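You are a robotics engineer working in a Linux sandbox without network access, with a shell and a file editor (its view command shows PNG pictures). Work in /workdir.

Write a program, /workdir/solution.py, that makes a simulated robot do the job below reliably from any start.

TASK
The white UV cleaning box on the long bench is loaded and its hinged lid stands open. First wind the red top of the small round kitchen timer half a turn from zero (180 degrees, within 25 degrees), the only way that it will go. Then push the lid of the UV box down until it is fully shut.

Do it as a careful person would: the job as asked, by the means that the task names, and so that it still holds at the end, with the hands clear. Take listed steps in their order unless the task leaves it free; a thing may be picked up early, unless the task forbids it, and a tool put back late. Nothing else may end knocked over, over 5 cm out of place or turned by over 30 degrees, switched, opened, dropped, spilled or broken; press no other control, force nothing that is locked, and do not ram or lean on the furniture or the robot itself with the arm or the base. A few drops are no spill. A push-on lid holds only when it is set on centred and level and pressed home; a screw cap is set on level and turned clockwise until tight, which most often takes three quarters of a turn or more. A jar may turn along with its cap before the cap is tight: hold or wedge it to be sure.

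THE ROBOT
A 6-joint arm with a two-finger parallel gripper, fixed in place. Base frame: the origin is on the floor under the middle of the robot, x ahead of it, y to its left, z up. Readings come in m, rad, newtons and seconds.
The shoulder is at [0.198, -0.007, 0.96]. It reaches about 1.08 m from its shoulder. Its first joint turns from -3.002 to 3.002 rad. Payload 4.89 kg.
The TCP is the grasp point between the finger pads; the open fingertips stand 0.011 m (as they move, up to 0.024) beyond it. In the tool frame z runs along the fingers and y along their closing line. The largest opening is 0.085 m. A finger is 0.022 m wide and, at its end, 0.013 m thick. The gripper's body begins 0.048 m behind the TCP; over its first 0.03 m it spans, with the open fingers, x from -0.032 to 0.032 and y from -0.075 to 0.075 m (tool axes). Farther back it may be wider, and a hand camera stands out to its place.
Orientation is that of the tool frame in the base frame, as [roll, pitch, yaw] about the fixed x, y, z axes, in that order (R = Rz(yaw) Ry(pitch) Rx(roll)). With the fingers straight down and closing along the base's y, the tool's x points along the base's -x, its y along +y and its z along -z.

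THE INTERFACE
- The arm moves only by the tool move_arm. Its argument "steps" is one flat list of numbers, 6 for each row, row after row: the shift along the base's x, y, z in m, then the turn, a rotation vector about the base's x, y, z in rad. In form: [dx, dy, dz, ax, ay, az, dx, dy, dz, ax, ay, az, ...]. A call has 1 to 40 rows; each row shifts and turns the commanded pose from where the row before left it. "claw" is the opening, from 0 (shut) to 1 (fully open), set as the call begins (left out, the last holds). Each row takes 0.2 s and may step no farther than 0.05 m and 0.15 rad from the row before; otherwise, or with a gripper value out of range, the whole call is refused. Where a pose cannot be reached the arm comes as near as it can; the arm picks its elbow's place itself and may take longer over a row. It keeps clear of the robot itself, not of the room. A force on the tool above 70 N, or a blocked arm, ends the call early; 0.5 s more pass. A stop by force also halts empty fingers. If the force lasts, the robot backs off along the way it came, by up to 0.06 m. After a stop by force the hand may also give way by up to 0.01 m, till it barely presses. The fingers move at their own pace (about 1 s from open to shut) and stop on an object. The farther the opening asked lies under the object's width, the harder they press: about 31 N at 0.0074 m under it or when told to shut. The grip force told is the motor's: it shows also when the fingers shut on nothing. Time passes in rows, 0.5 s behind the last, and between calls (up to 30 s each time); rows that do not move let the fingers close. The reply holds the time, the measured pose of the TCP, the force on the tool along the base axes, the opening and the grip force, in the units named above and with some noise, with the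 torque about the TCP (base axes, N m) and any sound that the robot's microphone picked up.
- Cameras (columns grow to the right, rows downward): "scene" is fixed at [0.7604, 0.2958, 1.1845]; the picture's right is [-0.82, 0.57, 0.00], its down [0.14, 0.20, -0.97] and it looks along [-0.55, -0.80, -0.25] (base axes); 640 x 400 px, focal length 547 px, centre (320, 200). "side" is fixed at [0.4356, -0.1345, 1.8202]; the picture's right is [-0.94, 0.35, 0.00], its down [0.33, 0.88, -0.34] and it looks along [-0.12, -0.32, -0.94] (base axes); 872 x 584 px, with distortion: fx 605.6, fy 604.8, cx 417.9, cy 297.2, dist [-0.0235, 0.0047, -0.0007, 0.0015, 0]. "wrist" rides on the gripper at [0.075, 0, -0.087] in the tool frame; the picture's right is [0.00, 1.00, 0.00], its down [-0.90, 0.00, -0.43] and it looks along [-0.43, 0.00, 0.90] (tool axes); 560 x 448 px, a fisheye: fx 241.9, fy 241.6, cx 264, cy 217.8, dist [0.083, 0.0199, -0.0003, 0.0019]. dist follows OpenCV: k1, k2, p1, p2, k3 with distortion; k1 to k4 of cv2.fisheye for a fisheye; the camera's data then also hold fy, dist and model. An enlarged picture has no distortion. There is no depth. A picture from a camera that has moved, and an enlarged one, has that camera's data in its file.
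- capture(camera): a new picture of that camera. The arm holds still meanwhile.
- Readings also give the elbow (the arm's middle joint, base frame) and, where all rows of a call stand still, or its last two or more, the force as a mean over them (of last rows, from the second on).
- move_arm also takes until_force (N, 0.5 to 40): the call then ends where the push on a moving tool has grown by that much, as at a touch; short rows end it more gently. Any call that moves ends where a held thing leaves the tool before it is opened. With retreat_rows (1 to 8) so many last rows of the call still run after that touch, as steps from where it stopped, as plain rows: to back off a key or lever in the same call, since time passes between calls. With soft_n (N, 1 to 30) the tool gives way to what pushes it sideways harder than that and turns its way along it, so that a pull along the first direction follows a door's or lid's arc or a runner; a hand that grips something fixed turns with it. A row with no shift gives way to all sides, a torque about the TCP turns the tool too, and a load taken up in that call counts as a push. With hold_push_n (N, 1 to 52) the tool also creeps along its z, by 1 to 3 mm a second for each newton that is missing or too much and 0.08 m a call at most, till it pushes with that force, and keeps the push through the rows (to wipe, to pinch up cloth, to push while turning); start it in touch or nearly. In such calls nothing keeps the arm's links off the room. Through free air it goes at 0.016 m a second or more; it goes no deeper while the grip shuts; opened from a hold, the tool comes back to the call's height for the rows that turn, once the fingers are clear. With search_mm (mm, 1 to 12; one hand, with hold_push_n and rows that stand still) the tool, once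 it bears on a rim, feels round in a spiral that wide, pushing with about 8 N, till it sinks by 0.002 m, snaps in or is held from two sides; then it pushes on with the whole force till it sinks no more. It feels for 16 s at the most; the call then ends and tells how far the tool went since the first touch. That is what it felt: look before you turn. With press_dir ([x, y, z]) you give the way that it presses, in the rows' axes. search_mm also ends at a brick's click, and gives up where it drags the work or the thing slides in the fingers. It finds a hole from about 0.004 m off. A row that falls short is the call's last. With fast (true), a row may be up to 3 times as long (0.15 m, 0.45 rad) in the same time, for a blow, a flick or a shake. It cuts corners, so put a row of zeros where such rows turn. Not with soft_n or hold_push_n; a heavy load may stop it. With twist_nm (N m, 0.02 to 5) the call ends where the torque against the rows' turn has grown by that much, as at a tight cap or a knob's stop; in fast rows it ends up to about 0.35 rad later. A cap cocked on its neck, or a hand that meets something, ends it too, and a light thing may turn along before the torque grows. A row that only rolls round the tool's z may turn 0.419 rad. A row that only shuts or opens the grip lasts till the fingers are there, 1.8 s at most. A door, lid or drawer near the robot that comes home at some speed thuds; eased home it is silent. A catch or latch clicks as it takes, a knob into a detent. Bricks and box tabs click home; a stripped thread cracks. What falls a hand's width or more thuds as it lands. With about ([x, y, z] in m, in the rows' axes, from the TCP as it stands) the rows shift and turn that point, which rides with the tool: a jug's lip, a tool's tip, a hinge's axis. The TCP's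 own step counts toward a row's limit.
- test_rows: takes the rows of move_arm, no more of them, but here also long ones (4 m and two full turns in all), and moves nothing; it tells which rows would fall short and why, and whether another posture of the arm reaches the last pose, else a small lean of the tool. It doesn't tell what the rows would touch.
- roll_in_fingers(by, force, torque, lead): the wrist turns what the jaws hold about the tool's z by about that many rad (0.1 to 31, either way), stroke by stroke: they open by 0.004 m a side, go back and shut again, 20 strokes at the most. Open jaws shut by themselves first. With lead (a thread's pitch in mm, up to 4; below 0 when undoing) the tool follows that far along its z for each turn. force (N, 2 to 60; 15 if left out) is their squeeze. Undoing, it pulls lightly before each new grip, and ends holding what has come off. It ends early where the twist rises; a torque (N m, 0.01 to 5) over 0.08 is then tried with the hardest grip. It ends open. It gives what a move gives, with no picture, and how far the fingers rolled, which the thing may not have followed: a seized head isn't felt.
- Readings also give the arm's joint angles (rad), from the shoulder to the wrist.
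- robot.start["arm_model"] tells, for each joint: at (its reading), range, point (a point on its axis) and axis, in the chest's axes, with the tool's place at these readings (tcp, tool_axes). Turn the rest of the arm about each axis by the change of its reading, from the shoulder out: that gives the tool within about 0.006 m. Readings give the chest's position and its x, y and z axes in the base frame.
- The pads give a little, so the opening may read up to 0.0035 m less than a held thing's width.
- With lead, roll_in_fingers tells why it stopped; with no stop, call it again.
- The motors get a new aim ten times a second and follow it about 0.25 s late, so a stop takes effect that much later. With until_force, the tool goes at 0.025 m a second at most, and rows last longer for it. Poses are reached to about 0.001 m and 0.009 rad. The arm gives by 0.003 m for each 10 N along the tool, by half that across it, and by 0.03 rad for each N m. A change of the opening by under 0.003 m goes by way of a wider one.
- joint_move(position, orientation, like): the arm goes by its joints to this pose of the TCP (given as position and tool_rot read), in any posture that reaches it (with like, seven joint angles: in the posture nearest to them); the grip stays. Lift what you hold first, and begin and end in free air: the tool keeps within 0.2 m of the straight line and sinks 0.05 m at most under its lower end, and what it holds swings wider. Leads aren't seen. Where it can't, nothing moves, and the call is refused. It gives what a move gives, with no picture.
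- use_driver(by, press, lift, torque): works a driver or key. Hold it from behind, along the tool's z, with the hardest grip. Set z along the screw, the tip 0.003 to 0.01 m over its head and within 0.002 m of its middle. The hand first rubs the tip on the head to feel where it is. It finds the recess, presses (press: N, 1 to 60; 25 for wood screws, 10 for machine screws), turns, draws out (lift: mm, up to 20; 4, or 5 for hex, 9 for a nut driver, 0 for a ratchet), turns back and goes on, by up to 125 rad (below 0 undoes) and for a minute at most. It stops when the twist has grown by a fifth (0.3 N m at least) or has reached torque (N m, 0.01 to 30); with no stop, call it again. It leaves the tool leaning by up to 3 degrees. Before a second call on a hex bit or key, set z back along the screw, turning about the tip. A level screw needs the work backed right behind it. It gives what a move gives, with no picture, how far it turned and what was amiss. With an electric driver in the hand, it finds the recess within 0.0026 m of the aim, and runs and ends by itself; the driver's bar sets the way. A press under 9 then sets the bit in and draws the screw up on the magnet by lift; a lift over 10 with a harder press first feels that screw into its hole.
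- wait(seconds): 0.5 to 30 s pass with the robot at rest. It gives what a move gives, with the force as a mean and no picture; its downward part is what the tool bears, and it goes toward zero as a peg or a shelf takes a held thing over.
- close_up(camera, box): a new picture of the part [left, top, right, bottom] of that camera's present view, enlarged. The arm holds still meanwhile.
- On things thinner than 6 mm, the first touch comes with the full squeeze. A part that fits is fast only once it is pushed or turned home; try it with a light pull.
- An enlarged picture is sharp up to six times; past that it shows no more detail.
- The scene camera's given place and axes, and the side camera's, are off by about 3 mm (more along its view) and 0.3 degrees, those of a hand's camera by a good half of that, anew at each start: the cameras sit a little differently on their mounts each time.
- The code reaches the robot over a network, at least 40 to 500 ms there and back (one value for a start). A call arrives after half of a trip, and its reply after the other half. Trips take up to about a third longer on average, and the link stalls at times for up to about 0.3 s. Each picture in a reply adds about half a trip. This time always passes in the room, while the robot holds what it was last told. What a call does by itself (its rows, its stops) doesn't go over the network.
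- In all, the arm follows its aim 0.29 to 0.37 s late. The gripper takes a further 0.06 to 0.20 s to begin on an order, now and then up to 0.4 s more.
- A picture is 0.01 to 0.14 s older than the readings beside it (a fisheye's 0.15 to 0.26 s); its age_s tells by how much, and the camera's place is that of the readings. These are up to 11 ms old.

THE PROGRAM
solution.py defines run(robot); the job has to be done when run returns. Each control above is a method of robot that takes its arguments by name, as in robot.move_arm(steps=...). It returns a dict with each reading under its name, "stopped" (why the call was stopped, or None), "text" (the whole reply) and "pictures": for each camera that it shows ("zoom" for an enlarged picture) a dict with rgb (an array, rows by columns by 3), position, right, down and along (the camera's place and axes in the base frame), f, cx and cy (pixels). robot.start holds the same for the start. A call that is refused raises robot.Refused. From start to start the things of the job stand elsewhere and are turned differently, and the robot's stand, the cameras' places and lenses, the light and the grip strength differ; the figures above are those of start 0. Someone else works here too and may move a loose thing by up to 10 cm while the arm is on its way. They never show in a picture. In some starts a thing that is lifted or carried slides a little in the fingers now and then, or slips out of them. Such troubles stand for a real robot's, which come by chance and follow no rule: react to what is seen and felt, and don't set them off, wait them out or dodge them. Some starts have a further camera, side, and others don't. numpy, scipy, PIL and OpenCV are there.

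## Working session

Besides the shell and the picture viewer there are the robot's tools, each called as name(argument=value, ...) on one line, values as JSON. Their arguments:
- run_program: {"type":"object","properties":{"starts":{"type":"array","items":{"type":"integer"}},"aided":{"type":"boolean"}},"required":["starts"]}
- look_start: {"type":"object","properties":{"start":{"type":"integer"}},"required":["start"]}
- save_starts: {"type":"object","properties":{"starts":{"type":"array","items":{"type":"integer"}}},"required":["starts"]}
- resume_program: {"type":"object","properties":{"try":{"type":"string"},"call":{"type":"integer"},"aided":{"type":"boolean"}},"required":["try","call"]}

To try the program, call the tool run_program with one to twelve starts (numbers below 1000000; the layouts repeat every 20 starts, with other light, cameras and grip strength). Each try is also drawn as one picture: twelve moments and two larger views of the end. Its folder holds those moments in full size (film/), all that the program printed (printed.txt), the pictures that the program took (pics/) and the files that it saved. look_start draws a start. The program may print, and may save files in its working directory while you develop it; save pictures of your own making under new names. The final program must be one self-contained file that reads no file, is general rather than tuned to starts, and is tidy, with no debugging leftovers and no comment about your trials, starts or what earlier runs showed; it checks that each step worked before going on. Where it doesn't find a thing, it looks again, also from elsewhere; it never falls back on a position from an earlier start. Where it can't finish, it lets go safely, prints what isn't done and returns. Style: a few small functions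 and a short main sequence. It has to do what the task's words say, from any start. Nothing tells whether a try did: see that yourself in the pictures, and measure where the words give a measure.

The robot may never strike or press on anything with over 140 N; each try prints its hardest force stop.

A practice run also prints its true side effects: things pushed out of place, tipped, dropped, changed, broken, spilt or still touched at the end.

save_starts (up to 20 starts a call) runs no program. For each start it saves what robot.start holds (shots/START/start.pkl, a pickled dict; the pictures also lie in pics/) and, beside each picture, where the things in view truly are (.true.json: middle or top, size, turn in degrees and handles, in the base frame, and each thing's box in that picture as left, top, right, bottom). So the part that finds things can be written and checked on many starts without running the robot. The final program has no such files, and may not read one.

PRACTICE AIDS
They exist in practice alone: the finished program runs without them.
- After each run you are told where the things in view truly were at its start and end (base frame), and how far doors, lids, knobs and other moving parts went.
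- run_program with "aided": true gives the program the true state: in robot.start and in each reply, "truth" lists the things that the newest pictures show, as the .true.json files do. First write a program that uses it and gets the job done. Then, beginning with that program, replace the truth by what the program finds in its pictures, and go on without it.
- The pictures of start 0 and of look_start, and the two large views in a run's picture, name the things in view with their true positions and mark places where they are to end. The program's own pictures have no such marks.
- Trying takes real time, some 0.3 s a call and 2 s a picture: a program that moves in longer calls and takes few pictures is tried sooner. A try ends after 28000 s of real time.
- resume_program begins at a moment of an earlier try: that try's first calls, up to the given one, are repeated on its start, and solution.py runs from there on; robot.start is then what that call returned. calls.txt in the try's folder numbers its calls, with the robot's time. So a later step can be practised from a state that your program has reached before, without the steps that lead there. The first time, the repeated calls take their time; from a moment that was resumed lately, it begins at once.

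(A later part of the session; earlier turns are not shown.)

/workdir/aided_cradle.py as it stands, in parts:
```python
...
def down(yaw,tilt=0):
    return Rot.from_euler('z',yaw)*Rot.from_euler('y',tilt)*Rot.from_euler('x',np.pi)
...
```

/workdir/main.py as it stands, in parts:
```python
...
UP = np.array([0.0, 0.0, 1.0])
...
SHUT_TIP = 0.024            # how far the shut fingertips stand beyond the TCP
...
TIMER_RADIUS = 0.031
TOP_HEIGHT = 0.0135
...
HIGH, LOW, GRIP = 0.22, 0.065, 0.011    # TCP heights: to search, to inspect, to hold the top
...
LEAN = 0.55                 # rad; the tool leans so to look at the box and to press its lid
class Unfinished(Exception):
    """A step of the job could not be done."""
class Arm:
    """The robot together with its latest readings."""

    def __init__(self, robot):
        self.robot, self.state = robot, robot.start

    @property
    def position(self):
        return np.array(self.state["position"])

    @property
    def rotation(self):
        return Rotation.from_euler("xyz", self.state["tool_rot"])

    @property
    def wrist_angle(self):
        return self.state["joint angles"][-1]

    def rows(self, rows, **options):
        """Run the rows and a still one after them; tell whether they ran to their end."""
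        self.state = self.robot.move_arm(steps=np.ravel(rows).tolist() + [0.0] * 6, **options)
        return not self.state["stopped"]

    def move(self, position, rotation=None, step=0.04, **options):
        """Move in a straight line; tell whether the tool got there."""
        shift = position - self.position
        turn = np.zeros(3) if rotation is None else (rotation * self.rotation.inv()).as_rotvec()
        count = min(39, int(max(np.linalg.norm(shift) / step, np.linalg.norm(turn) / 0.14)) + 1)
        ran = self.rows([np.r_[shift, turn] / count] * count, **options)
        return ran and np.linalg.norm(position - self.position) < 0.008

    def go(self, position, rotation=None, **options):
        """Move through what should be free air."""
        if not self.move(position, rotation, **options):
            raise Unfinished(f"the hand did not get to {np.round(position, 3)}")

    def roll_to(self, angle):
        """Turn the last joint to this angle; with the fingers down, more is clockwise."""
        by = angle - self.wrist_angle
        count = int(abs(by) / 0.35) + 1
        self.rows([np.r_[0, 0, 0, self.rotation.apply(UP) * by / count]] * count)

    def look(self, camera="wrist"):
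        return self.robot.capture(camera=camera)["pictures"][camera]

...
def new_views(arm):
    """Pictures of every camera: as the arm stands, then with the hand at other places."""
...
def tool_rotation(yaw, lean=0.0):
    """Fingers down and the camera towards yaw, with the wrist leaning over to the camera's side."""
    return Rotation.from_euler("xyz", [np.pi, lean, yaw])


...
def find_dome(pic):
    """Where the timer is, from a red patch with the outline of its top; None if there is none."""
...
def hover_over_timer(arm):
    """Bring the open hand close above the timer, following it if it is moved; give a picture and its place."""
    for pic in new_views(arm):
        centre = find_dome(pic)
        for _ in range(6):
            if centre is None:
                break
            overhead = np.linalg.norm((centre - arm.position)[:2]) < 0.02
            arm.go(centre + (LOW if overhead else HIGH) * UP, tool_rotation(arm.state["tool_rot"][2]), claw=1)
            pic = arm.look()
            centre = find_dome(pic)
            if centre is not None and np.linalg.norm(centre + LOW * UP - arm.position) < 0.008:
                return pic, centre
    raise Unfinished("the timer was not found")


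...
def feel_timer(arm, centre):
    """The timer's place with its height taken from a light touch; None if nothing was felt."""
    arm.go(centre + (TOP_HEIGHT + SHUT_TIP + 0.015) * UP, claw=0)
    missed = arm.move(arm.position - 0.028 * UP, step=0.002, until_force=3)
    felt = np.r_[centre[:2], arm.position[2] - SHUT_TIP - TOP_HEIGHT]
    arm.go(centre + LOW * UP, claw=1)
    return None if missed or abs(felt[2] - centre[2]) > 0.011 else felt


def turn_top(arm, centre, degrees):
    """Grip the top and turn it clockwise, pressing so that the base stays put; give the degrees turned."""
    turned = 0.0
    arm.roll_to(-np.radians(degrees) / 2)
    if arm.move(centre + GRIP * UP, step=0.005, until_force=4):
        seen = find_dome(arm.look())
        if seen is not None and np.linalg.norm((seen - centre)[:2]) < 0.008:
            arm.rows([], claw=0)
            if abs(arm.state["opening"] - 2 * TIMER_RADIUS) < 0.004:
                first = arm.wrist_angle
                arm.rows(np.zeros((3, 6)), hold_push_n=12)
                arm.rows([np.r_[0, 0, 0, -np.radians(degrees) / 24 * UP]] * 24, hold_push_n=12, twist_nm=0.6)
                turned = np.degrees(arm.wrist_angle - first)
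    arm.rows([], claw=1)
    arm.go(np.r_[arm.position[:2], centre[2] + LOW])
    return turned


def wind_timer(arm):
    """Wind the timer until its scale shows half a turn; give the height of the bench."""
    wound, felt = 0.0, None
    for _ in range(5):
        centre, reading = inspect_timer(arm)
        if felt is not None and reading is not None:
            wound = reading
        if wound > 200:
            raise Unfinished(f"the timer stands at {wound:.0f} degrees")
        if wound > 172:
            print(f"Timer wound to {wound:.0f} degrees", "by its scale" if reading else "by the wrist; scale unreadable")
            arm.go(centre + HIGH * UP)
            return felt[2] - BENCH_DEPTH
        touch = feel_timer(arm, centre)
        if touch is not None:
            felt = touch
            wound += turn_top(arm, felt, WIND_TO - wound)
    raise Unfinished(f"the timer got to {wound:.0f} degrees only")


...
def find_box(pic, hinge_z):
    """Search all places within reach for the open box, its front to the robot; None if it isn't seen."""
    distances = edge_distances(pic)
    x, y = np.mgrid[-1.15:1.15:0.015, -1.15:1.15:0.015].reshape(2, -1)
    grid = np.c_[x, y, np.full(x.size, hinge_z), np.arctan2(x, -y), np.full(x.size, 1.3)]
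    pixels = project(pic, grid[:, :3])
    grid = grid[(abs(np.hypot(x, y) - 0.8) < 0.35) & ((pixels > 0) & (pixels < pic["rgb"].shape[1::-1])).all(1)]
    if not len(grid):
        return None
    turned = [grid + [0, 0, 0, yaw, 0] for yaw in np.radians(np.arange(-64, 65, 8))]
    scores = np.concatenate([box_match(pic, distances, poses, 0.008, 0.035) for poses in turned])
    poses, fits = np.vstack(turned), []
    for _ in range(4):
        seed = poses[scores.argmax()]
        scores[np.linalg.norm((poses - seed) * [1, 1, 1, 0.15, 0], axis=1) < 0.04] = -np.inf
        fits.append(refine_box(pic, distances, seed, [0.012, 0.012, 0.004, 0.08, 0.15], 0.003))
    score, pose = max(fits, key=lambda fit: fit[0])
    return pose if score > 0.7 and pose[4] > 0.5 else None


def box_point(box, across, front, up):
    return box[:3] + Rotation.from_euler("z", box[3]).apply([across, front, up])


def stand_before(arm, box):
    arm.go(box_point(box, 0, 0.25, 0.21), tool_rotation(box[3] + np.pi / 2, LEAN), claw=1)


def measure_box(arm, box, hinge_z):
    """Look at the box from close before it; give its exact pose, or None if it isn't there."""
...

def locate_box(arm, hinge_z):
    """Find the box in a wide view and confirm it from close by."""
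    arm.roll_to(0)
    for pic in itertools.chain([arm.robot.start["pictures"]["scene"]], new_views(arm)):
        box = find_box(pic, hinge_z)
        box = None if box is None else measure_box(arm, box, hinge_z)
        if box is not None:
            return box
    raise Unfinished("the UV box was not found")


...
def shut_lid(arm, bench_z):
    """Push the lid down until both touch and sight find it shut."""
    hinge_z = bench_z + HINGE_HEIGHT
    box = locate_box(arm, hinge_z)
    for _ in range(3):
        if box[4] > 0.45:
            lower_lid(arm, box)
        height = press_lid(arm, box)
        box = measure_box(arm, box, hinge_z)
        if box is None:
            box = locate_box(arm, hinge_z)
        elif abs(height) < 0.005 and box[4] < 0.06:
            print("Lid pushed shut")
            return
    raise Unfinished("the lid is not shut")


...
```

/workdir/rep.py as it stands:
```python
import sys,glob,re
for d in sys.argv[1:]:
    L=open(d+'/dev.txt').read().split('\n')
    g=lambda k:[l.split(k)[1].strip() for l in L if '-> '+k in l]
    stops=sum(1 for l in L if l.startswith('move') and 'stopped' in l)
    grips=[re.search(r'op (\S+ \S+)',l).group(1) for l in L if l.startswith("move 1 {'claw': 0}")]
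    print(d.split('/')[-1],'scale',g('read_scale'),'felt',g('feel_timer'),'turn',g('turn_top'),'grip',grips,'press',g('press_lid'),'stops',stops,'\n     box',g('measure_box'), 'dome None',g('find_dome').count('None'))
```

```bash
cd /workdir && python3 rep.py runs/008_*; grep -A12 "feel_timer" runs/008_start40/dev.txt | grep "^move" | cut -c1-170; grep -B3 -A1 "feel_timer" runs/008_start40/dev.txt | cut -c1-150; grep inspect_timer runs/008_start40/dev.txt
```

```text
008_start40 scale ['0', '181'] felt ['[ 0.4715 -0.2877  0.8035]'] turn ['186.5551'] grip ['0.0616 23.7'] press ['-0.0002'] stops 2 
     box ['[ 0.3666 -0.7547  0.862   0.0039  1.2214]', '[ 0.3663 -0.7564  0.862   0.0041  0.0021]'] dome None 0
008_start43 scale ['1', '185'] felt ['[ 0.7395 -0.2898  0.8034]'] turn ['187.0134'] grip ['0.0624 34.5'] press ['-0.0000'] stops 2 
     box ['[ 0.4137 -0.6996  0.8619 -0.004   1.2228]', '[ 0.4134 -0.7017  0.8619 -0.0078  0.0021]'] dome None 0
008_start46 scale ['-1', '185'] felt ['[ 0.8101 -0.3736  0.8034]'] turn ['186.6124'] grip ['0.0615 26.7'] press ['-0.0001'] stops 2 
     box ['[ 0.3682 -0.8031  0.8619  0.0072  1.2232]', '[ 0.368  -0.8042  0.8619  0.0048  0.001 ]'] dome None 1
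008_start58 scale ['-1', '185'] felt ['[ 0.361  -0.3524  0.8032]'] turn ['187.4718'] grip ['0.0613 37.1'] press ['0.0002'] stops 2 
     box ['[ 0.3652 -0.8065  0.8617  0.002   1.2217]', '[ 0.365  -0.8071  0.8617  0.0012  0.0016]'] dome None 1
move 2 {} t 24.5 [0.4716, -0.2879, 0.8699] [-3.134, -0.009, -2.384] F [0.1, 0.4, 0.8] op 0.0845 0.0 j -1.632  []
move 13 {'until_force': 4} t 27.9 [0.4708, -0.2879, 0.8147] [-3.134, -0.009, -2.384] F [-0.1, 0.6, 0.0] op 0.0845 0.1 j -1.634  []
move 1 {'claw': 0} t 30.3 [0.4707, -0.2879, 0.8149] [-3.133, -0.009, -2.384] F [-0.5, -0.3, 0.2] op 0.0616 23.7 j -1.635  []
move 4 {'hold_push_n': 12} t 31.9 [0.4708, -0.288, 0.8148] [-3.133, -0.009, -2.384] F [-3.1, 3.1, 13.3] op 0.0616 24.1 j -1.635  []
move 25 {'hold_push_n': 12, 'twist_nm': 0.6} t 37.6 [0.4725, -0.289, 0.8149] [-3.138, -0.007, 0.637] F [1.5, -2.8, 12.1] op 0.0616 23.7 j 1.621  []
move 1 {'claw': 1} t 39.4 [0.4724, -0.2888, 0.8149] [-3.137, -0.007, 0.637] F [-0.6, -0.5, 0.4] op 0.0855 0.0 j 1.621  []
move 3 {} t 40.8 [0.4717, -0.2888, 0.8622] [-3.137, -0.007, 0.637] F [-0.5, 0.5, -0.5] op 0.0855 0.0 j 1.62  []
move 2 {'claw': 0} t 19.3 [0.4719, -0.2876, 0.8593] [-3.134, -0.009, -2.445] F [-0.4, -0.3, -0.2] op 0.0 18.1 j -1.573  []
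move 16 {'until_force': 3} t 22.2 [0.472, -0.287, 0.841] [-3.134, -0.009, -2.445] F [-0.7, 0.0, 1.1] op 0.0 13.9 j -1.571 stopped in row 11: the force
move 2 {'claw': 1} t 23.4 [0.4724, -0.2871, 0.869] [-3.134, -0.009, -2.445] F [0.0, -0.6, -0.1] op 0.0644 0.0 j -1.571  []
  -> feel_timer [ 0.4715 -0.2877  0.8035]
move 2 {} t 24.5 [0.4716, -0.2879, 0.8699] [-3.134, -0.009, -2.384] F [0.1, 0.4, 0.8] op 0.0845 0.0 j -1.632  []
  -> inspect_timer ([ 0.4715 -0.2877  0.8054], 0)
  -> inspect_timer ([ 0.471  -0.2901  0.8052], 181)
```

View /workdir/runs/008_start43/film.png

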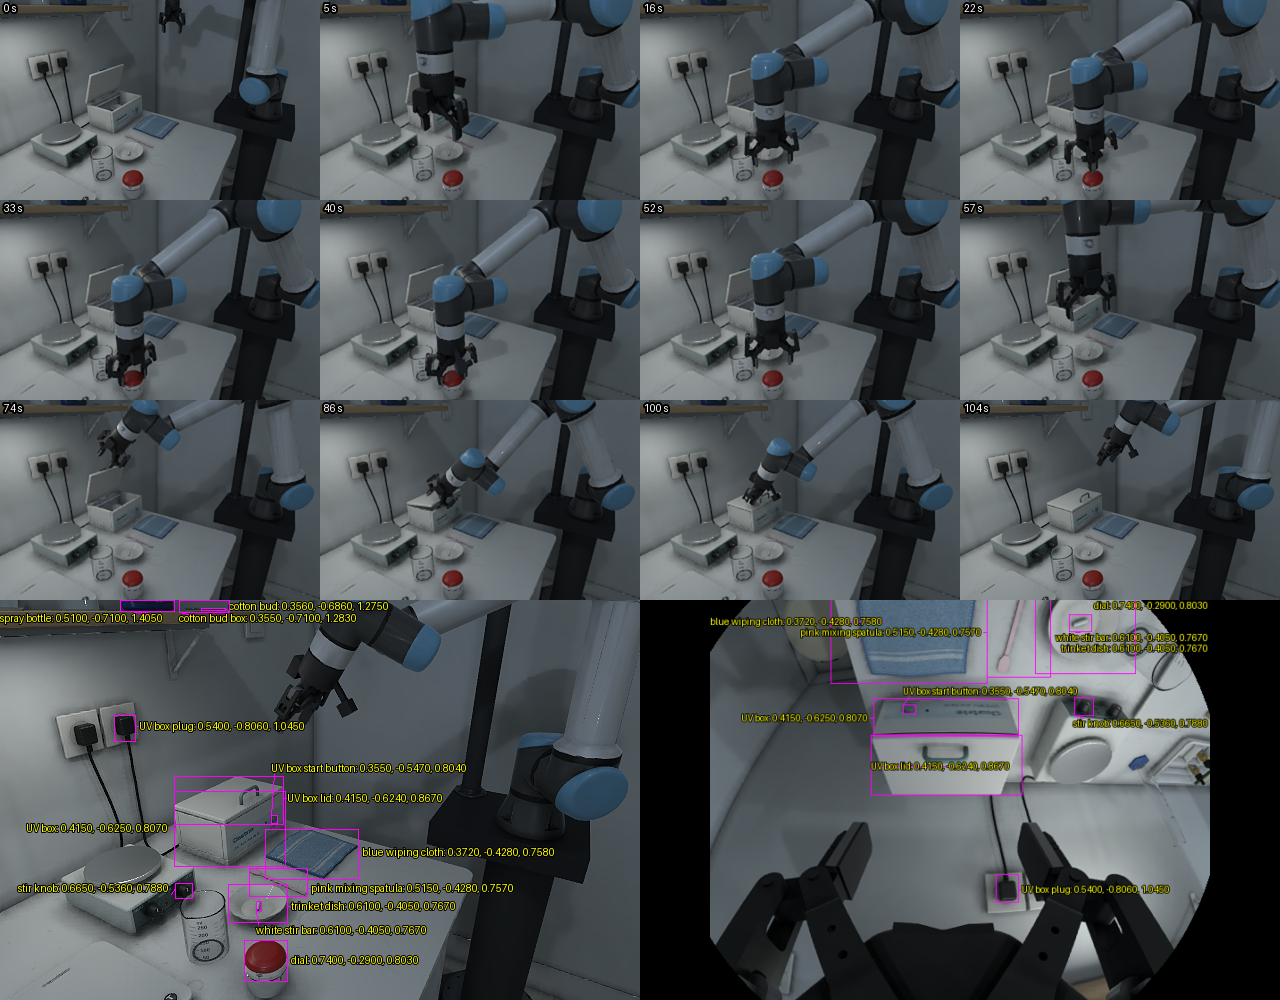

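```bash
cd /workdir && python3 - <<'E'
import re
s=open('main.py').read()
def rep(a,b):
    global s
    assert s.count(a)==1,a
    s=s.replace(a,b)
def func(name,new):
    global s
    m=re.search(r'^def %s\(.*?(?=^\n\n(def |# ---|class ))'%name,s,re.S|re.M); assert m,name
    s=s[:m.start()]+new.lstrip('\n')+s[m.end():]
rep('''    @property
    def wrist_angle(self):''','''    @property
    def upright(self):
        """The present rotation, but with the fingers straight down."""
        return tool_rotation(self.state["tool_rot"][2])

    @property
    def wrist_angle(self):''')
rep('tool_rotation(arm.state["tool_rot"][2]), claw=1','arm.upright, claw=1')
func('turn_top','''
def grip_top(arm, centre):
    """Lower the open fingers round the top and shut them; tell whether they hold it."""
    if not arm.move(centre + GRIP * UP, arm.upright, step=0.005, until_force=4):
        return False
    seen = find_dome(arm.look())
    if seen is None or np.linalg.norm((seen - centre)[:2]) > 0.008:
        return False
    arm.rows([], claw=0)
    return abs(arm.state["opening"] - 2 * TIMER_RADIUS) < 0.004


def turn_top(arm, centre, degrees):
    """Turn the top clockwise, pressing down so that the base stays put; give the degrees that the hand turned."""
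    angle, turned = np.radians(degrees), 0.0
    arm.roll_to(-angle / 2)
    if grip_top(arm, centre):
        first, count = arm.wrist_angle, int(angle / 0.14) + 1
        arm.rows(np.zeros((3, 6)), hold_push_n=12)
        arm.rows([[0, 0, 0, 0, 0, -angle / count]] * count, hold_push_n=12, twist_nm=0.6)
        turned = np.degrees(arm.wrist_angle - first)
    arm.rows([], claw=1)
    arm.go(np.r_[arm.position[:2], centre[2] + LOW])
    return turned
''')
rep('(TOP_HEIGHT + SHUT_TIP + 0.015) * UP, claw=0)','(TOP_HEIGHT + SHUT_TIP + 0.015) * UP, arm.upright, claw=0)')
rep('''Search all places within reach for the open box, its front to the robot''','''Search all places within reach for the box, its front to the robot''')
rep('score > 0.7 and pose[4] > 0.5 else','score > 0.7 else')
func('locate_box','''
def locate_box(arm, hinge_z, last=None):
    """The box's exact pose: where it last was, or else where a wide view shows it."""
    views = itertools.chain([arm.robot.start["pictures"]["scene"]], new_views(arm))
    for guess in itertools.chain([last], (find_box(pic, hinge_z) for pic in views)):
        box = None if guess is None else measure_box(arm, guess, hinge_z)
        if box is not None:
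            return box
    raise Unfinished("the UV box was not found")
''')
rep('''def stand_before(arm, box):
    arm.go(box_point(box, 0, 0.25, 0.21), tool_rotation(box[3] + np.pi / 2, LEAN), claw=1)


''','')
rep('    stand_before(arm, box)\n','    arm.go(box_point(box, 0, 0.25, 0.21), tool_rotation(box[3] + np.pi / 2, LEAN), claw=1)\n')
rep('''            arm.go(centre + HIGH * UP)
''','''            arm.go(centre + HIGH * UP)
            arm.roll_to(0)
''')
rep('''        box = measure_box(arm, box, hinge_z)
        if box is None:
            box = locate_box(arm, hinge_z)
        elif abs''','''        box = locate_box(arm, hinge_z, box)
        if abs''')
open('main.py','w').write(s)
E
cat main.py devtail.py > solution.py; python3 -c "import main"
```

```text
(no output)
```

run_program(starts=[101,102,105,107,109,110,111,112])

```text
start 101: the program ran to its end; ended at 121 s after 58 calls; force stops 0; side effects: none; picture: runs/009_start101/film.png
truly, at the start (base frame, m): dial middle [0.592, -0.275, 0.803], turned to 0.0 degrees (shut 0.0, open 355.0); UV box lid middle [0.365, -0.73, 0.937], turned to 70.0 degrees (shut 0.0, open 100.0); kitchen timer middle [0.592, -0.275, 0.772], turned -100.0 degrees
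truly, at the end (base frame, m): dial middle [0.592, -0.276, 0.803], turned to 178.7 degrees (shut 0.0, open 355.0); UV box lid middle [0.365, -0.674, 0.867], turned to -0.0 degrees (shut 0.0, open 100.0); UV box start button middle [0.305, -0.596, 0.804], slid to -0.0 (shut 0.0, open 0.003); small funnel middle [0.365, -0.675, 0.8], turned 180.0 degrees; cotton bud middle [0.306, -0.736, 1.275], turned 179.0 degrees; blue wiping cloth middle [0.322, -0.478, 0.758]; cotton bud middle [0.305, -0.743, 1.275], turned 180.0 degrees; UV box middle [0.365, -0.675, 0.807], turned -180.0 degrees; pink mixing spatula middle [0.465, -0.478, 0.757], turned -96.0 degrees; cotton bud box middle [0.305, -0.76, 1.283], turned 180.0 degrees; cotton bud box lid middle [0.305, -0.76, 1.298], turned 180.0 degrees; white stir bar middle [0.56, -0.455, 0.767], turned -150.0 degrees; UV box plug middle [0.49, -0.856, 1.045], turned -180.0 degrees; trinket dish middle [0.56, -0.455, 0.767], turned 180.0 degrees; stir knob middle [0.615, -0.586, 0.788], turned to 0.0 degrees (shut 0.0, open 180.0); spray bottle middle [0.46, -0.76, 1.405], turned 180.0 degrees
truly, parts that move: dial turns from 0 (shut) to 355 (open) degrees: 0 at the start, 0 to 186.2 on the way, 178.7 at the end; UV box lid turns from 0 (shut) to 100 (open) degrees: 70 at the start, -0 to 70 on the way, -0 at the end; kitchen scale tare button slides from 0 (shut) to 2 (open) mm: -0 at the start, -0 to -0 on the way, -0 at the end; stir knob turns from 0 (shut) to 180 (open) degrees: 0 at the start, 0 to 0 on the way, 0 at the end; heat knob turns from 0 (shut) to 180 (open) degrees: 0 at the start, 0 to 0 on the way, 0 at the end; UV box start button slides from 0 (shut) to 3 (open) mm: -0 at the start, -0 to -0 on the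 way, -0 at the end
Timer wound to 185 degrees by its scale
Lid pushed shut

start 102: the program ran to its end; ended at 109 s after 61 calls; force stops 0; side effects: none; picture: runs/009_start102/film.png
truly, at the start (base frame, m): dial middle [0.47, -0.205, 0.803], turned to 0.0 degrees (shut 0.0, open 355.0); UV box lid middle [0.365, -0.73, 0.937], turned to 70.0 degrees (shut 0.0, open 100.0); cotton bud middle [0.306, -0.736, 1.275], turned 179.0 degrees; cotton bud middle [0.305, -0.743, 1.275], turned 180.0 degrees; cotton bud middle [0.304, -0.75, 1.275], turned -179.0 degrees; ceiling light switch middle [0.013, -0.854, 1.243], turned to 7.0 degrees (shut -7.0, open 7.0); shelf lamp switch middle [-0.014, -0.854, 1.243], turned to 7.0 degrees (shut -7.0, open 7.0); cotton bud box middle [0.305, -0.76, 1.283], turned 180.0 degrees; cotton bud box lid middle [0.305, -0.76, 1.298], turned 180.0 degrees
truly, at the end (base frame, m): dial middle [0.47, -0.207, 0.803], turned to 177.5 degrees (shut 0.0, open 355.0); UV box lid middle [0.365, -0.674, 0.867], turned to -0.0 degrees (shut 0.0, open 100.0); UV box start button middle [0.305, -0.597, 0.804], slid to -0.0 (shut 0.0, open 0.003); small funnel middle [0.365, -0.675, 0.8], turned 180.0 degrees; cotton bud middle [0.306, -0.736, 1.275], turned 179.0 degrees; blue wiping cloth middle [0.322, -0.478, 0.758]; cotton bud middle [0.305, -0.743, 1.275], turned 180.0 degrees; UV box middle [0.365, -0.675, 0.807], turned 180.0 degrees; cotton bud middle [0.304, -0.75, 1.275], turned -179.0 degrees; pink mixing spatula middle [0.465, -0.478, 0.757], turned -96.0 degrees; cotton bud box middle [0.305, -0.76, 1.283], turned 180.0 degrees; cotton bud box lid middle [0.305, -0.76, 1.298], turned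 180.0 degrees; UV box plug middle [0.49, -0.856, 1.045], turned 180.0 degrees; white stir bar middle [0.56, -0.455, 0.767], turned -150.0 degrees; trinket dish middle [0.56, -0.455, 0.767], turned 180.0 degrees; stir knob middle [0.615, -0.586, 0.788], turned to 0.0 degrees (shut 0.0, open 180.0)
truly, parts that move: dial turns from 0 (shut) to 355 (open) degrees: 0 at the start, 0 to 184.3 on the way, 177.5 at the end; UV box lid turns from 0 (shut) to 100 (open) degrees: 70 at the start, -0 to 70 on the way, -0 at the end; ceiling light switch turns from -7 (shut) to 7 (open) degrees: 7 at the start, 7 to 7 on the way, 7 at the end; shelf lamp switch turns from -7 (shut) to 7 (open) degrees: 7 at the start, 7 to 7 on the way, 7 at the end; kitchen scale tare button slides from 0 (shut) to 2 (open) mm: -0 at the start, -0 to -0 on the way, -0 at the end; top pedestal drawer slides from 0 (shut) to 455 (open) mm: 0 at the start, 0 to 0 on the way, 0 at the end; stir knob turns from 0 (shut) to 180 (open) degrees: 0 at the start, 0 to 0 on the way, 0 at the end; UV box start button slides from 0 (shut) to 3 (open) mm: -0 at the start, -0 to -0 on the way, -0 at the end
Timer wound to 183 degrees by its scale
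Lid pushed shut

start 105: the program ran to its end; ended at 108 s after 58 calls; force stops 0; side effects: none; picture: runs/009_start105/film.png
truly, at the start (base frame, m): dial middle [0.816, -0.34, 0.803], turned to 0.0 degrees (shut 0.0, open 355.0); UV box lid middle [0.365, -0.73, 0.937], turned to 70.0 degrees (shut 0.0, open 100.0); cotton bud middle [0.306, -0.736, 1.275], turned 179.0 degrees; cotton bud middle [0.305, -0.743, 1.275], turned 180.0 degrees; cotton bud box middle [0.305, -0.76, 1.283], turned 180.0 degrees; cotton bud box lid middle [0.305, -0.76, 1.298], turned 180.0 degrees; spray bottle middle [0.46, -0.76, 1.405], turned 180.0 degrees
truly, at the end (base frame, m): dial middle [0.817, -0.341, 0.803], turned to 179.8 degrees (shut 0.0, open 355.0); UV box lid middle [0.365, -0.674, 0.867], turned to -0.0 degrees (shut 0.0, open 100.0); UV box start button middle [0.305, -0.596, 0.804], slid to -0.0 (shut 0.0, open 0.003); small funnel middle [0.365, -0.675, 0.8], turned -180.0 degrees; cotton bud middle [0.306, -0.736, 1.275], turned 179.0 degrees; blue wiping cloth middle [0.322, -0.478, 0.758]; cotton bud middle [0.305, -0.743, 1.275], turned 180.0 degrees; UV box middle [0.365, -0.675, 0.807], turned -180.0 degrees; pink mixing spatula middle [0.465, -0.478, 0.757], turned -96.0 degrees; cotton bud box middle [0.305, -0.76, 1.283], turned 180.0 degrees; cotton bud box lid middle [0.305, -0.76, 1.298], turned 180.0 degrees; white stir bar middle [0.56, -0.455, 0.767], turned -150.0 degrees; trinket dish middle [0.56, -0.455, 0.767], turned 180.0 degrees; UV box plug middle [0.49, -0.856, 1.045], turned -180.0 degrees; stir knob middle [0.615, -0.586, 0.788], turned to 0.0 degrees (shut 0.0, open 180.0); spray bottle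 middle [0.46, -0.76, 1.405], turned 180.0 degrees
truly, parts that move: dial turns from 0 (shut) to 355 (open) degrees: 0 at the start, 0 to 186.5 on the way, 179.8 at the end; UV box lid turns from 0 (shut) to 100 (open) degrees: 70 at the start, -0 to 70 on the way, -0 at the end; kitchen scale tare button slides from 0 (shut) to 2 (open) mm: -0 at the start, -0 to -0 on the way, -0 at the end; heat knob turns from 0 (shut) to 180 (open) degrees: 0 at the start, 0 to 0 on the way, 0 at the end; stir knob turns from 0 (shut) to 180 (open) degrees: 0 at the start, 0 to 0 on the way, 0 at the end; UV box start button slides from 0 (shut) to 3 (open) mm: -0 at the start, -0 to -0 on the way, -0 at the end
Timer wound to 185 degrees by its scale
Lid pushed shut

start 107: the program ran to its end; ended at 114 s after 59 calls; force stops 0; side effects: none; picture: runs/009_start107/film.png
truly, at the start (base frame, m): dial middle [0.351, -0.321, 0.803], turned to 0.0 degrees (shut 0.0, open 355.0); UV box lid middle [0.365, -0.73, 0.937], turned to 70.0 degrees (shut 0.0, open 100.0); ceiling light switch middle [0.013, -0.854, 1.243], turned to 7.0 degrees (shut -7.0, open 7.0); cotton bud middle [0.304, -0.75, 1.275], turned -179.0 degrees; cotton bud middle [0.305, -0.743, 1.275], turned 180.0 degrees; cotton bud box middle [0.305, -0.76, 1.283], turned 180.0 degrees; cotton bud middle [0.306, -0.736, 1.275], turned 179.0 degrees; cotton bud box lid middle [0.305, -0.76, 1.298], turned 180.0 degrees
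truly, at the end (base frame, m): dial middle [0.353, -0.321, 0.803], turned to 177.5 degrees (shut 0.0, open 355.0); UV box lid middle [0.365, -0.674, 0.867], turned to -0.0 degrees (shut 0.0, open 100.0); UV box start button middle [0.305, -0.597, 0.804], slid to -0.0 (shut 0.0, open 0.003); small funnel middle [0.365, -0.675, 0.8], turned 180.0 degrees; cotton bud middle [0.306, -0.736, 1.275], turned 179.0 degrees; blue wiping cloth middle [0.322, -0.478, 0.758]; cotton bud middle [0.305, -0.743, 1.275], turned 180.0 degrees; UV box middle [0.365, -0.675, 0.807], turned 180.0 degrees; cotton bud middle [0.304, -0.75, 1.275], turned -179.0 degrees; pink mixing spatula middle [0.465, -0.478, 0.757], turned -96.0 degrees; cotton bud box middle [0.305, -0.76, 1.283], turned 180.0 degrees; cotton bud box lid middle [0.305, -0.76, 1.298], turned 180.0 degrees; kitchen timer middle [0.353, -0.321, 0.772], turned -91.0 degrees; white stir bar middle [0.56, -0.455, 0.767], turned -150.0 degrees; UV box plug middle [0.49, -0.856, 1.045], turned 180.0 degrees; trinket dish middle [0.56, -0.455, 0.767], turned 180.0 degrees
truly, parts that move: dial turns from 0 (shut) to 355 (open) degrees: 0 at the start, 0 to 184.5 on the way, 177.5 at the end; UV box lid turns from 0 (shut) to 100 (open) degrees: 70 at the start, -0 to 70 on the way, -0 at the end; ceiling light switch turns from -7 (shut) to 7 (open) degrees: 7 at the start, 7 to 7 on the way, 7 at the end; UV box start button slides from 0 (shut) to 3 (open) mm: -0 at the start, -0 to -0 on the way, -0 at the end; stir knob turns from 0 (shut) to 180 (open) degrees: 0 at the start, 0 to 0 on the way, 0 at the end; heat knob turns from 0 (shut) to 180 (open) degrees: 0 at the start, 0 to 0 on the way, 0 at the end
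Timer wound to 184 degrees by its scale
Lid pushed shut

start 109: the program ran to its end; ended at 117 s after 58 calls; force stops 0; side effects: none; picture: runs/009_start109/film.png
truly, at the start (base frame, m): dial middle [0.367, 0.033, 0.803], turned to 0.0 degrees (shut 0.0, open 355.0); UV box lid middle [0.774, -0.329, 0.937], turned to 70.0 degrees (shut 0.0, open 100.0); kitchen timer middle [0.367, 0.033, 0.772], turned 32.0 degrees
truly, at the end (base frame, m): dial middle [0.367, 0.033, 0.803], turned to 179.0 degrees (shut 0.0, open 355.0); UV box lid middle [0.735, -0.289, 0.867], turned to -0.0 degrees (shut 0.0, open 100.0); UV box start button middle [0.638, -0.277, 0.804], slid to -0.0 (shut 0.0, open 0.003); small funnel middle [0.735, -0.29, 0.8], turned -135.0 degrees; cotton bud middle [0.737, -0.375, 1.275], turned -136.0 degrees; cotton bud middle [0.741, -0.38, 1.275], turned -135.0 degrees; blue wiping cloth middle [0.566, -0.181, 0.758]; UV box middle [0.735, -0.29, 0.807], turned -135.0 degrees; pink mixing spatula middle [0.667, -0.08, 0.757], turned -51.0 degrees; cotton bud box middle [0.753, -0.392, 1.283], turned -135.0 degrees; cotton bud box lid middle [0.753, -0.392, 1.298], turned -135.0 degrees; UV box plug middle [0.952, -0.329, 1.045], turned -135.0 degrees; white stir bar middle [0.718, 0.004, 0.767], turned -105.0 degrees; trinket dish middle [0.718, 0.004, 0.767], turned -135.0 degrees; stir knob middle [0.849, -0.05, 0.788], turned to 0.0 degrees (shut 0.0, open 180.0); spray bottle middle [0.863, -0.283, 1.405], turned -135.0 degrees
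truly, parts that move: dial turns from 0 (shut) to 355 (open) degrees: 0 at the start, 0 to 186.4 on the way, 179 at the end; UV box lid turns from 0 (shut) to 100 (open) degrees: 70 at the start, -0 to 70 on the way, -0 at the end; UV box start button slides from 0 (shut) to 3 (open) mm: -0 at the start, -0 to -0 on the way, -0 at the end; stir knob turns from 0 (shut) to 180 (open) degrees: 0 at the start, 0 to 0 on the way, 0 at the end; heat knob turns from 0 (shut) to 180 (open) degrees: 0 at the start, 0 to 0 on the way, 0 at the end
Timer wound to 185 degrees by its scale
Lid pushed shut

start 110: the program ran to its end; ended at 124 s after 58 calls; force stops 0; side effects: none; picture: runs/009_start110/film.png
truly, at the start (base frame, m): dial middle [0.388, -0.202, 0.803], turned to 0.0 degrees (shut 0.0, open 355.0); UV box lid middle [0.415, -0.68, 0.937], turned to 70.0 degrees (shut 0.0, open 100.0); cotton bud middle [0.356, -0.686, 1.275], turned 179.0 degrees; cotton bud middle [0.355, -0.693, 1.275], turned 180.0 degrees; cotton bud box middle [0.355, -0.71, 1.283], turned 180.0 degrees; cotton bud box lid middle [0.355, -0.71, 1.298], turned 180.0 degrees; ceiling light switch middle [0.064, -0.804, 1.243], turned to 7.0 degrees (shut -7.0, open 7.0); shelf lamp switch middle [0.037, -0.804, 1.243], turned to 7.0 degrees (shut -7.0, open 7.0); UV box start button middle [0.355, -0.546, 0.804], slid to -0.0 (shut 0.0, open 0.003); small funnel middle [0.415, -0.625, 0.8], turned 180.0 degrees; blue wiping cloth middle [0.372, -0.428, 0.758]; UV box middle [0.415, -0.625, 0.807], turned -180.0 degrees; spray bottle middle [0.51, -0.71, 1.405], turned 180.0 degrees
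truly, at the end (base frame, m): dial middle [0.389, -0.203, 0.803], turned to 179.0 degrees (shut 0.0, open 355.0); UV box lid middle [0.415, -0.624, 0.867], turned to -0.0 degrees (shut 0.0, open 100.0); UV box start button middle [0.355, -0.546, 0.804], slid to -0.0 (shut 0.0, open 0.003); small funnel middle [0.415, -0.625, 0.8], turned 180.0 degrees; cotton bud middle [0.356, -0.686, 1.275], turned 179.0 degrees; blue wiping cloth middle [0.372, -0.428, 0.758]; cotton bud middle [0.355, -0.693, 1.275], turned 180.0 degrees; UV box middle [0.415, -0.625, 0.807], turned -180.0 degrees; pink mixing spatula middle [0.515, -0.428, 0.757], turned -96.0 degrees; cotton bud box middle [0.355, -0.71, 1.283], turned 180.0 degrees; cotton bud box lid middle [0.355, -0.71, 1.298], turned 180.0 degrees; UV box plug middle [0.54, -0.806, 1.045], turned -180.0 degrees; white stir bar middle [0.61, -0.405, 0.767], turned -150.0 degrees; trinket dish middle [0.61, -0.405, 0.767], turned 180.0 degrees; stir knob middle [0.665, -0.536, 0.788], turned to 0.0 degrees (shut 0.0, open 180.0); kitchen timer middle [0.389, -0.203, 0.772], turned -104.0 degrees
truly, parts that move: dial turns from 0 (shut) to 355 (open) degrees: 0 at the start, 0 to 186.7 on the way, 179 at the end; UV box lid turns from 0 (shut) to 100 (open) degrees: 70 at the start, -0 to 70 on the way, -0 at the end; ceiling light switch turns from -7 (shut) to 7 (open) degrees: 7 at the start, 7 to 7 on the way, 7 at the end; shelf lamp switch turns from -7 (shut) to 7 (open) degrees: 7 at the start, 7 to 7 on the way, 7 at the end; UV box start button slides from 0 (shut) to 3 (open) mm: -0 at the start, -0 to -0 on the way, -0 at the end; stir knob turns from 0 (shut) to 180 (open) degrees: 0 at the start, 0 to 0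 on the way, 0 at the end; heat knob turns from 0 (shut) to 180 (open) degrees: 0 at the start, 0 to 0 on the way, 0 at the end
Timer wound to 185 degrees by its scale
Lid pushed shut

start 111: the program ran to its end; ended at 105 s after 58 calls; force stops 0; side effects: none; picture: runs/009_start111/film.png
truly, at the start (base frame, m): dial middle [0.616, 0.162, 0.803], turned to 0.0 degrees (shut 0.0, open 355.0); UV box lid middle [0.774, -0.329, 0.937], turned to 70.0 degrees (shut 0.0, open 100.0); cotton bud middle [0.737, -0.375, 1.275], turned -136.0 degrees; cotton bud box middle [0.753, -0.392, 1.283], turned -135.0 degrees; cotton bud box lid middle [0.753, -0.392, 1.298], turned -135.0 degrees; ceiling light switch middle [0.613, -0.665, 1.243], turned to 7.0 degrees (shut -7.0, open 7.0); UV box start button middle [0.638, -0.277, 0.804], slid to -0.0 (shut 0.0, open 0.003); shelf lamp switch middle [0.594, -0.684, 1.243], turned to 7.0 degrees (shut -7.0, open 7.0); blue wiping cloth middle [0.566, -0.181, 0.758]; small funnel middle [0.735, -0.29, 0.8], turned -135.0 degrees; UV box middle [0.735, -0.29, 0.807], turned -135.0 degrees
truly, at the end (base frame, m): dial middle [0.616, 0.163, 0.803], turned to 178.5 degrees (shut 0.0, open 355.0); UV box lid middle [0.735, -0.289, 0.867], turned to -0.0 degrees (shut 0.0, open 100.0); UV box start button middle [0.638, -0.277, 0.804], slid to -0.0 (shut 0.0, open 0.003); small funnel middle [0.735, -0.29, 0.8], turned -135.0 degrees; blue wiping cloth middle [0.566, -0.181, 0.758]; cotton bud middle [0.737, -0.375, 1.275], turned -136.0 degrees; UV box middle [0.735, -0.29, 0.807], turned -135.0 degrees; pink mixing spatula middle [0.667, -0.08, 0.757], turned -51.0 degrees; cotton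 bud box middle [0.753, -0.392, 1.283], turned -135.0 degrees; cotton bud box lid middle [0.753, -0.392, 1.298], turned -135.0 degrees; white stir bar middle [0.718, 0.004, 0.767], turned -105.0 degrees; trinket dish middle [0.718, 0.004, 0.767], turned -135.0 degrees; UV box plug middle [0.952, -0.329, 1.045], turned -135.0 degrees; stir knob middle [0.849, -0.05, 0.788], turned to 0.0 degrees (shut 0.0, open 180.0); spray bottle middle [0.863, -0.283, 1.405], turned -135.0 degrees; warming stirrer plug middle [1.016, -0.266, 1.045], turned -135.0 degrees
truly, parts that move: dial turns from 0 (shut) to 355 (open) degrees: 0 at the start, 0 to 185.2 on the way, 178.5 at the end; UV box lid turns from 0 (shut) to 100 (open) degrees: 70 at the start, -0 to 70 on the way, -0 at the end; ceiling light switch turns from -7 (shut) to 7 (open) degrees: 7 at the start, 7 to 7 on the way, 7 at the end; UV box start button slides from 0 (shut) to 3 (open) mm: -0 at the start, -0 to -0 on the way, -0 at the end; shelf lamp switch turns from -7 (shut) to 7 (open) degrees: 7 at the start, 7 to 7 on the way, 7 at the end; kitchen scale tare button slides from 0 (shut) to 2 (open) mm: -0 at the start, -0 to -0 on the way, -0 at the end; stir knob turns from 0 (shut) to 180 (open) degrees: 0 at the start, 0 to 0 on the way, 0 at the end; heat knob turns from 0 (shut) to 180 (open) degrees: 0 at the start, 0 to 0 on the way, 0 at the end
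Timer wound to 184 degrees by its scale
Lid pushed shut

start 112: the program ran to its end; ended at 7 s after 5 calls; force stops 0; side effects: none; picture: runs/009_start112/film.png
truly, at the start (base frame, m): dial middle [0.423, -0.347, 0.803], turned to 0.0 degrees (shut 0.0, open 355.0); UV box lid middle [0.365, -0.78, 0.937], turned to 70.0 degrees (shut 0.0, open 100.0); shelf lamp switch middle [-0.014, -0.904, 1.243], turned to 7.0 degrees (shut -7.0, open 7.0); ceiling light switch middle [0.013, -0.904, 1.243], turned to 7.0 degrees (shut -7.0, open 7.0)
truly, at the end (base frame, m): dial middle [0.423, -0.347, 0.803], turned to 0.0 degrees (shut 0.0, open 355.0); UV box lid middle [0.365, -0.78, 0.937], turned to 70.0 degrees (shut 0.0, open 100.0); shelf lamp switch middle [-0.014, -0.904, 1.243], turned to 7.0 degrees (shut -7.0, open 7.0); ceiling light switch middle [0.013, -0.904, 1.243], turned to 7.0 degrees (shut -7.0, open 7.0); cotton bud middle [0.305, -0.793, 1.275], turned 180.0 degrees; cotton bud middle [0.306, -0.786, 1.275], turned 179.0 degrees; cotton bud box middle [0.305, -0.81, 1.283], turned 180.0 degrees
truly, parts that move: dial turns from 0 (shut) to 355 (open) degrees: 0 at the start, 0 to 0 on the way, 0 at the end; UV box lid turns from 0 (shut) to 100 (open) degrees: 70 at the start, 70 to 70 on the way, 70 at the end; shelf lamp switch turns from -7 (shut) to 7 (open) degrees: 7 at the start, 7 to 7 on the way, 7 at the end; ceiling light switch turns from -7 (shut) to 7 (open) degrees: 7 at the start, 7 to 7 on the way, 7 at the end
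Not done: winding the timer and shutting the lid (the hand did not get to [ 0.427 -0.345  1.032])
```

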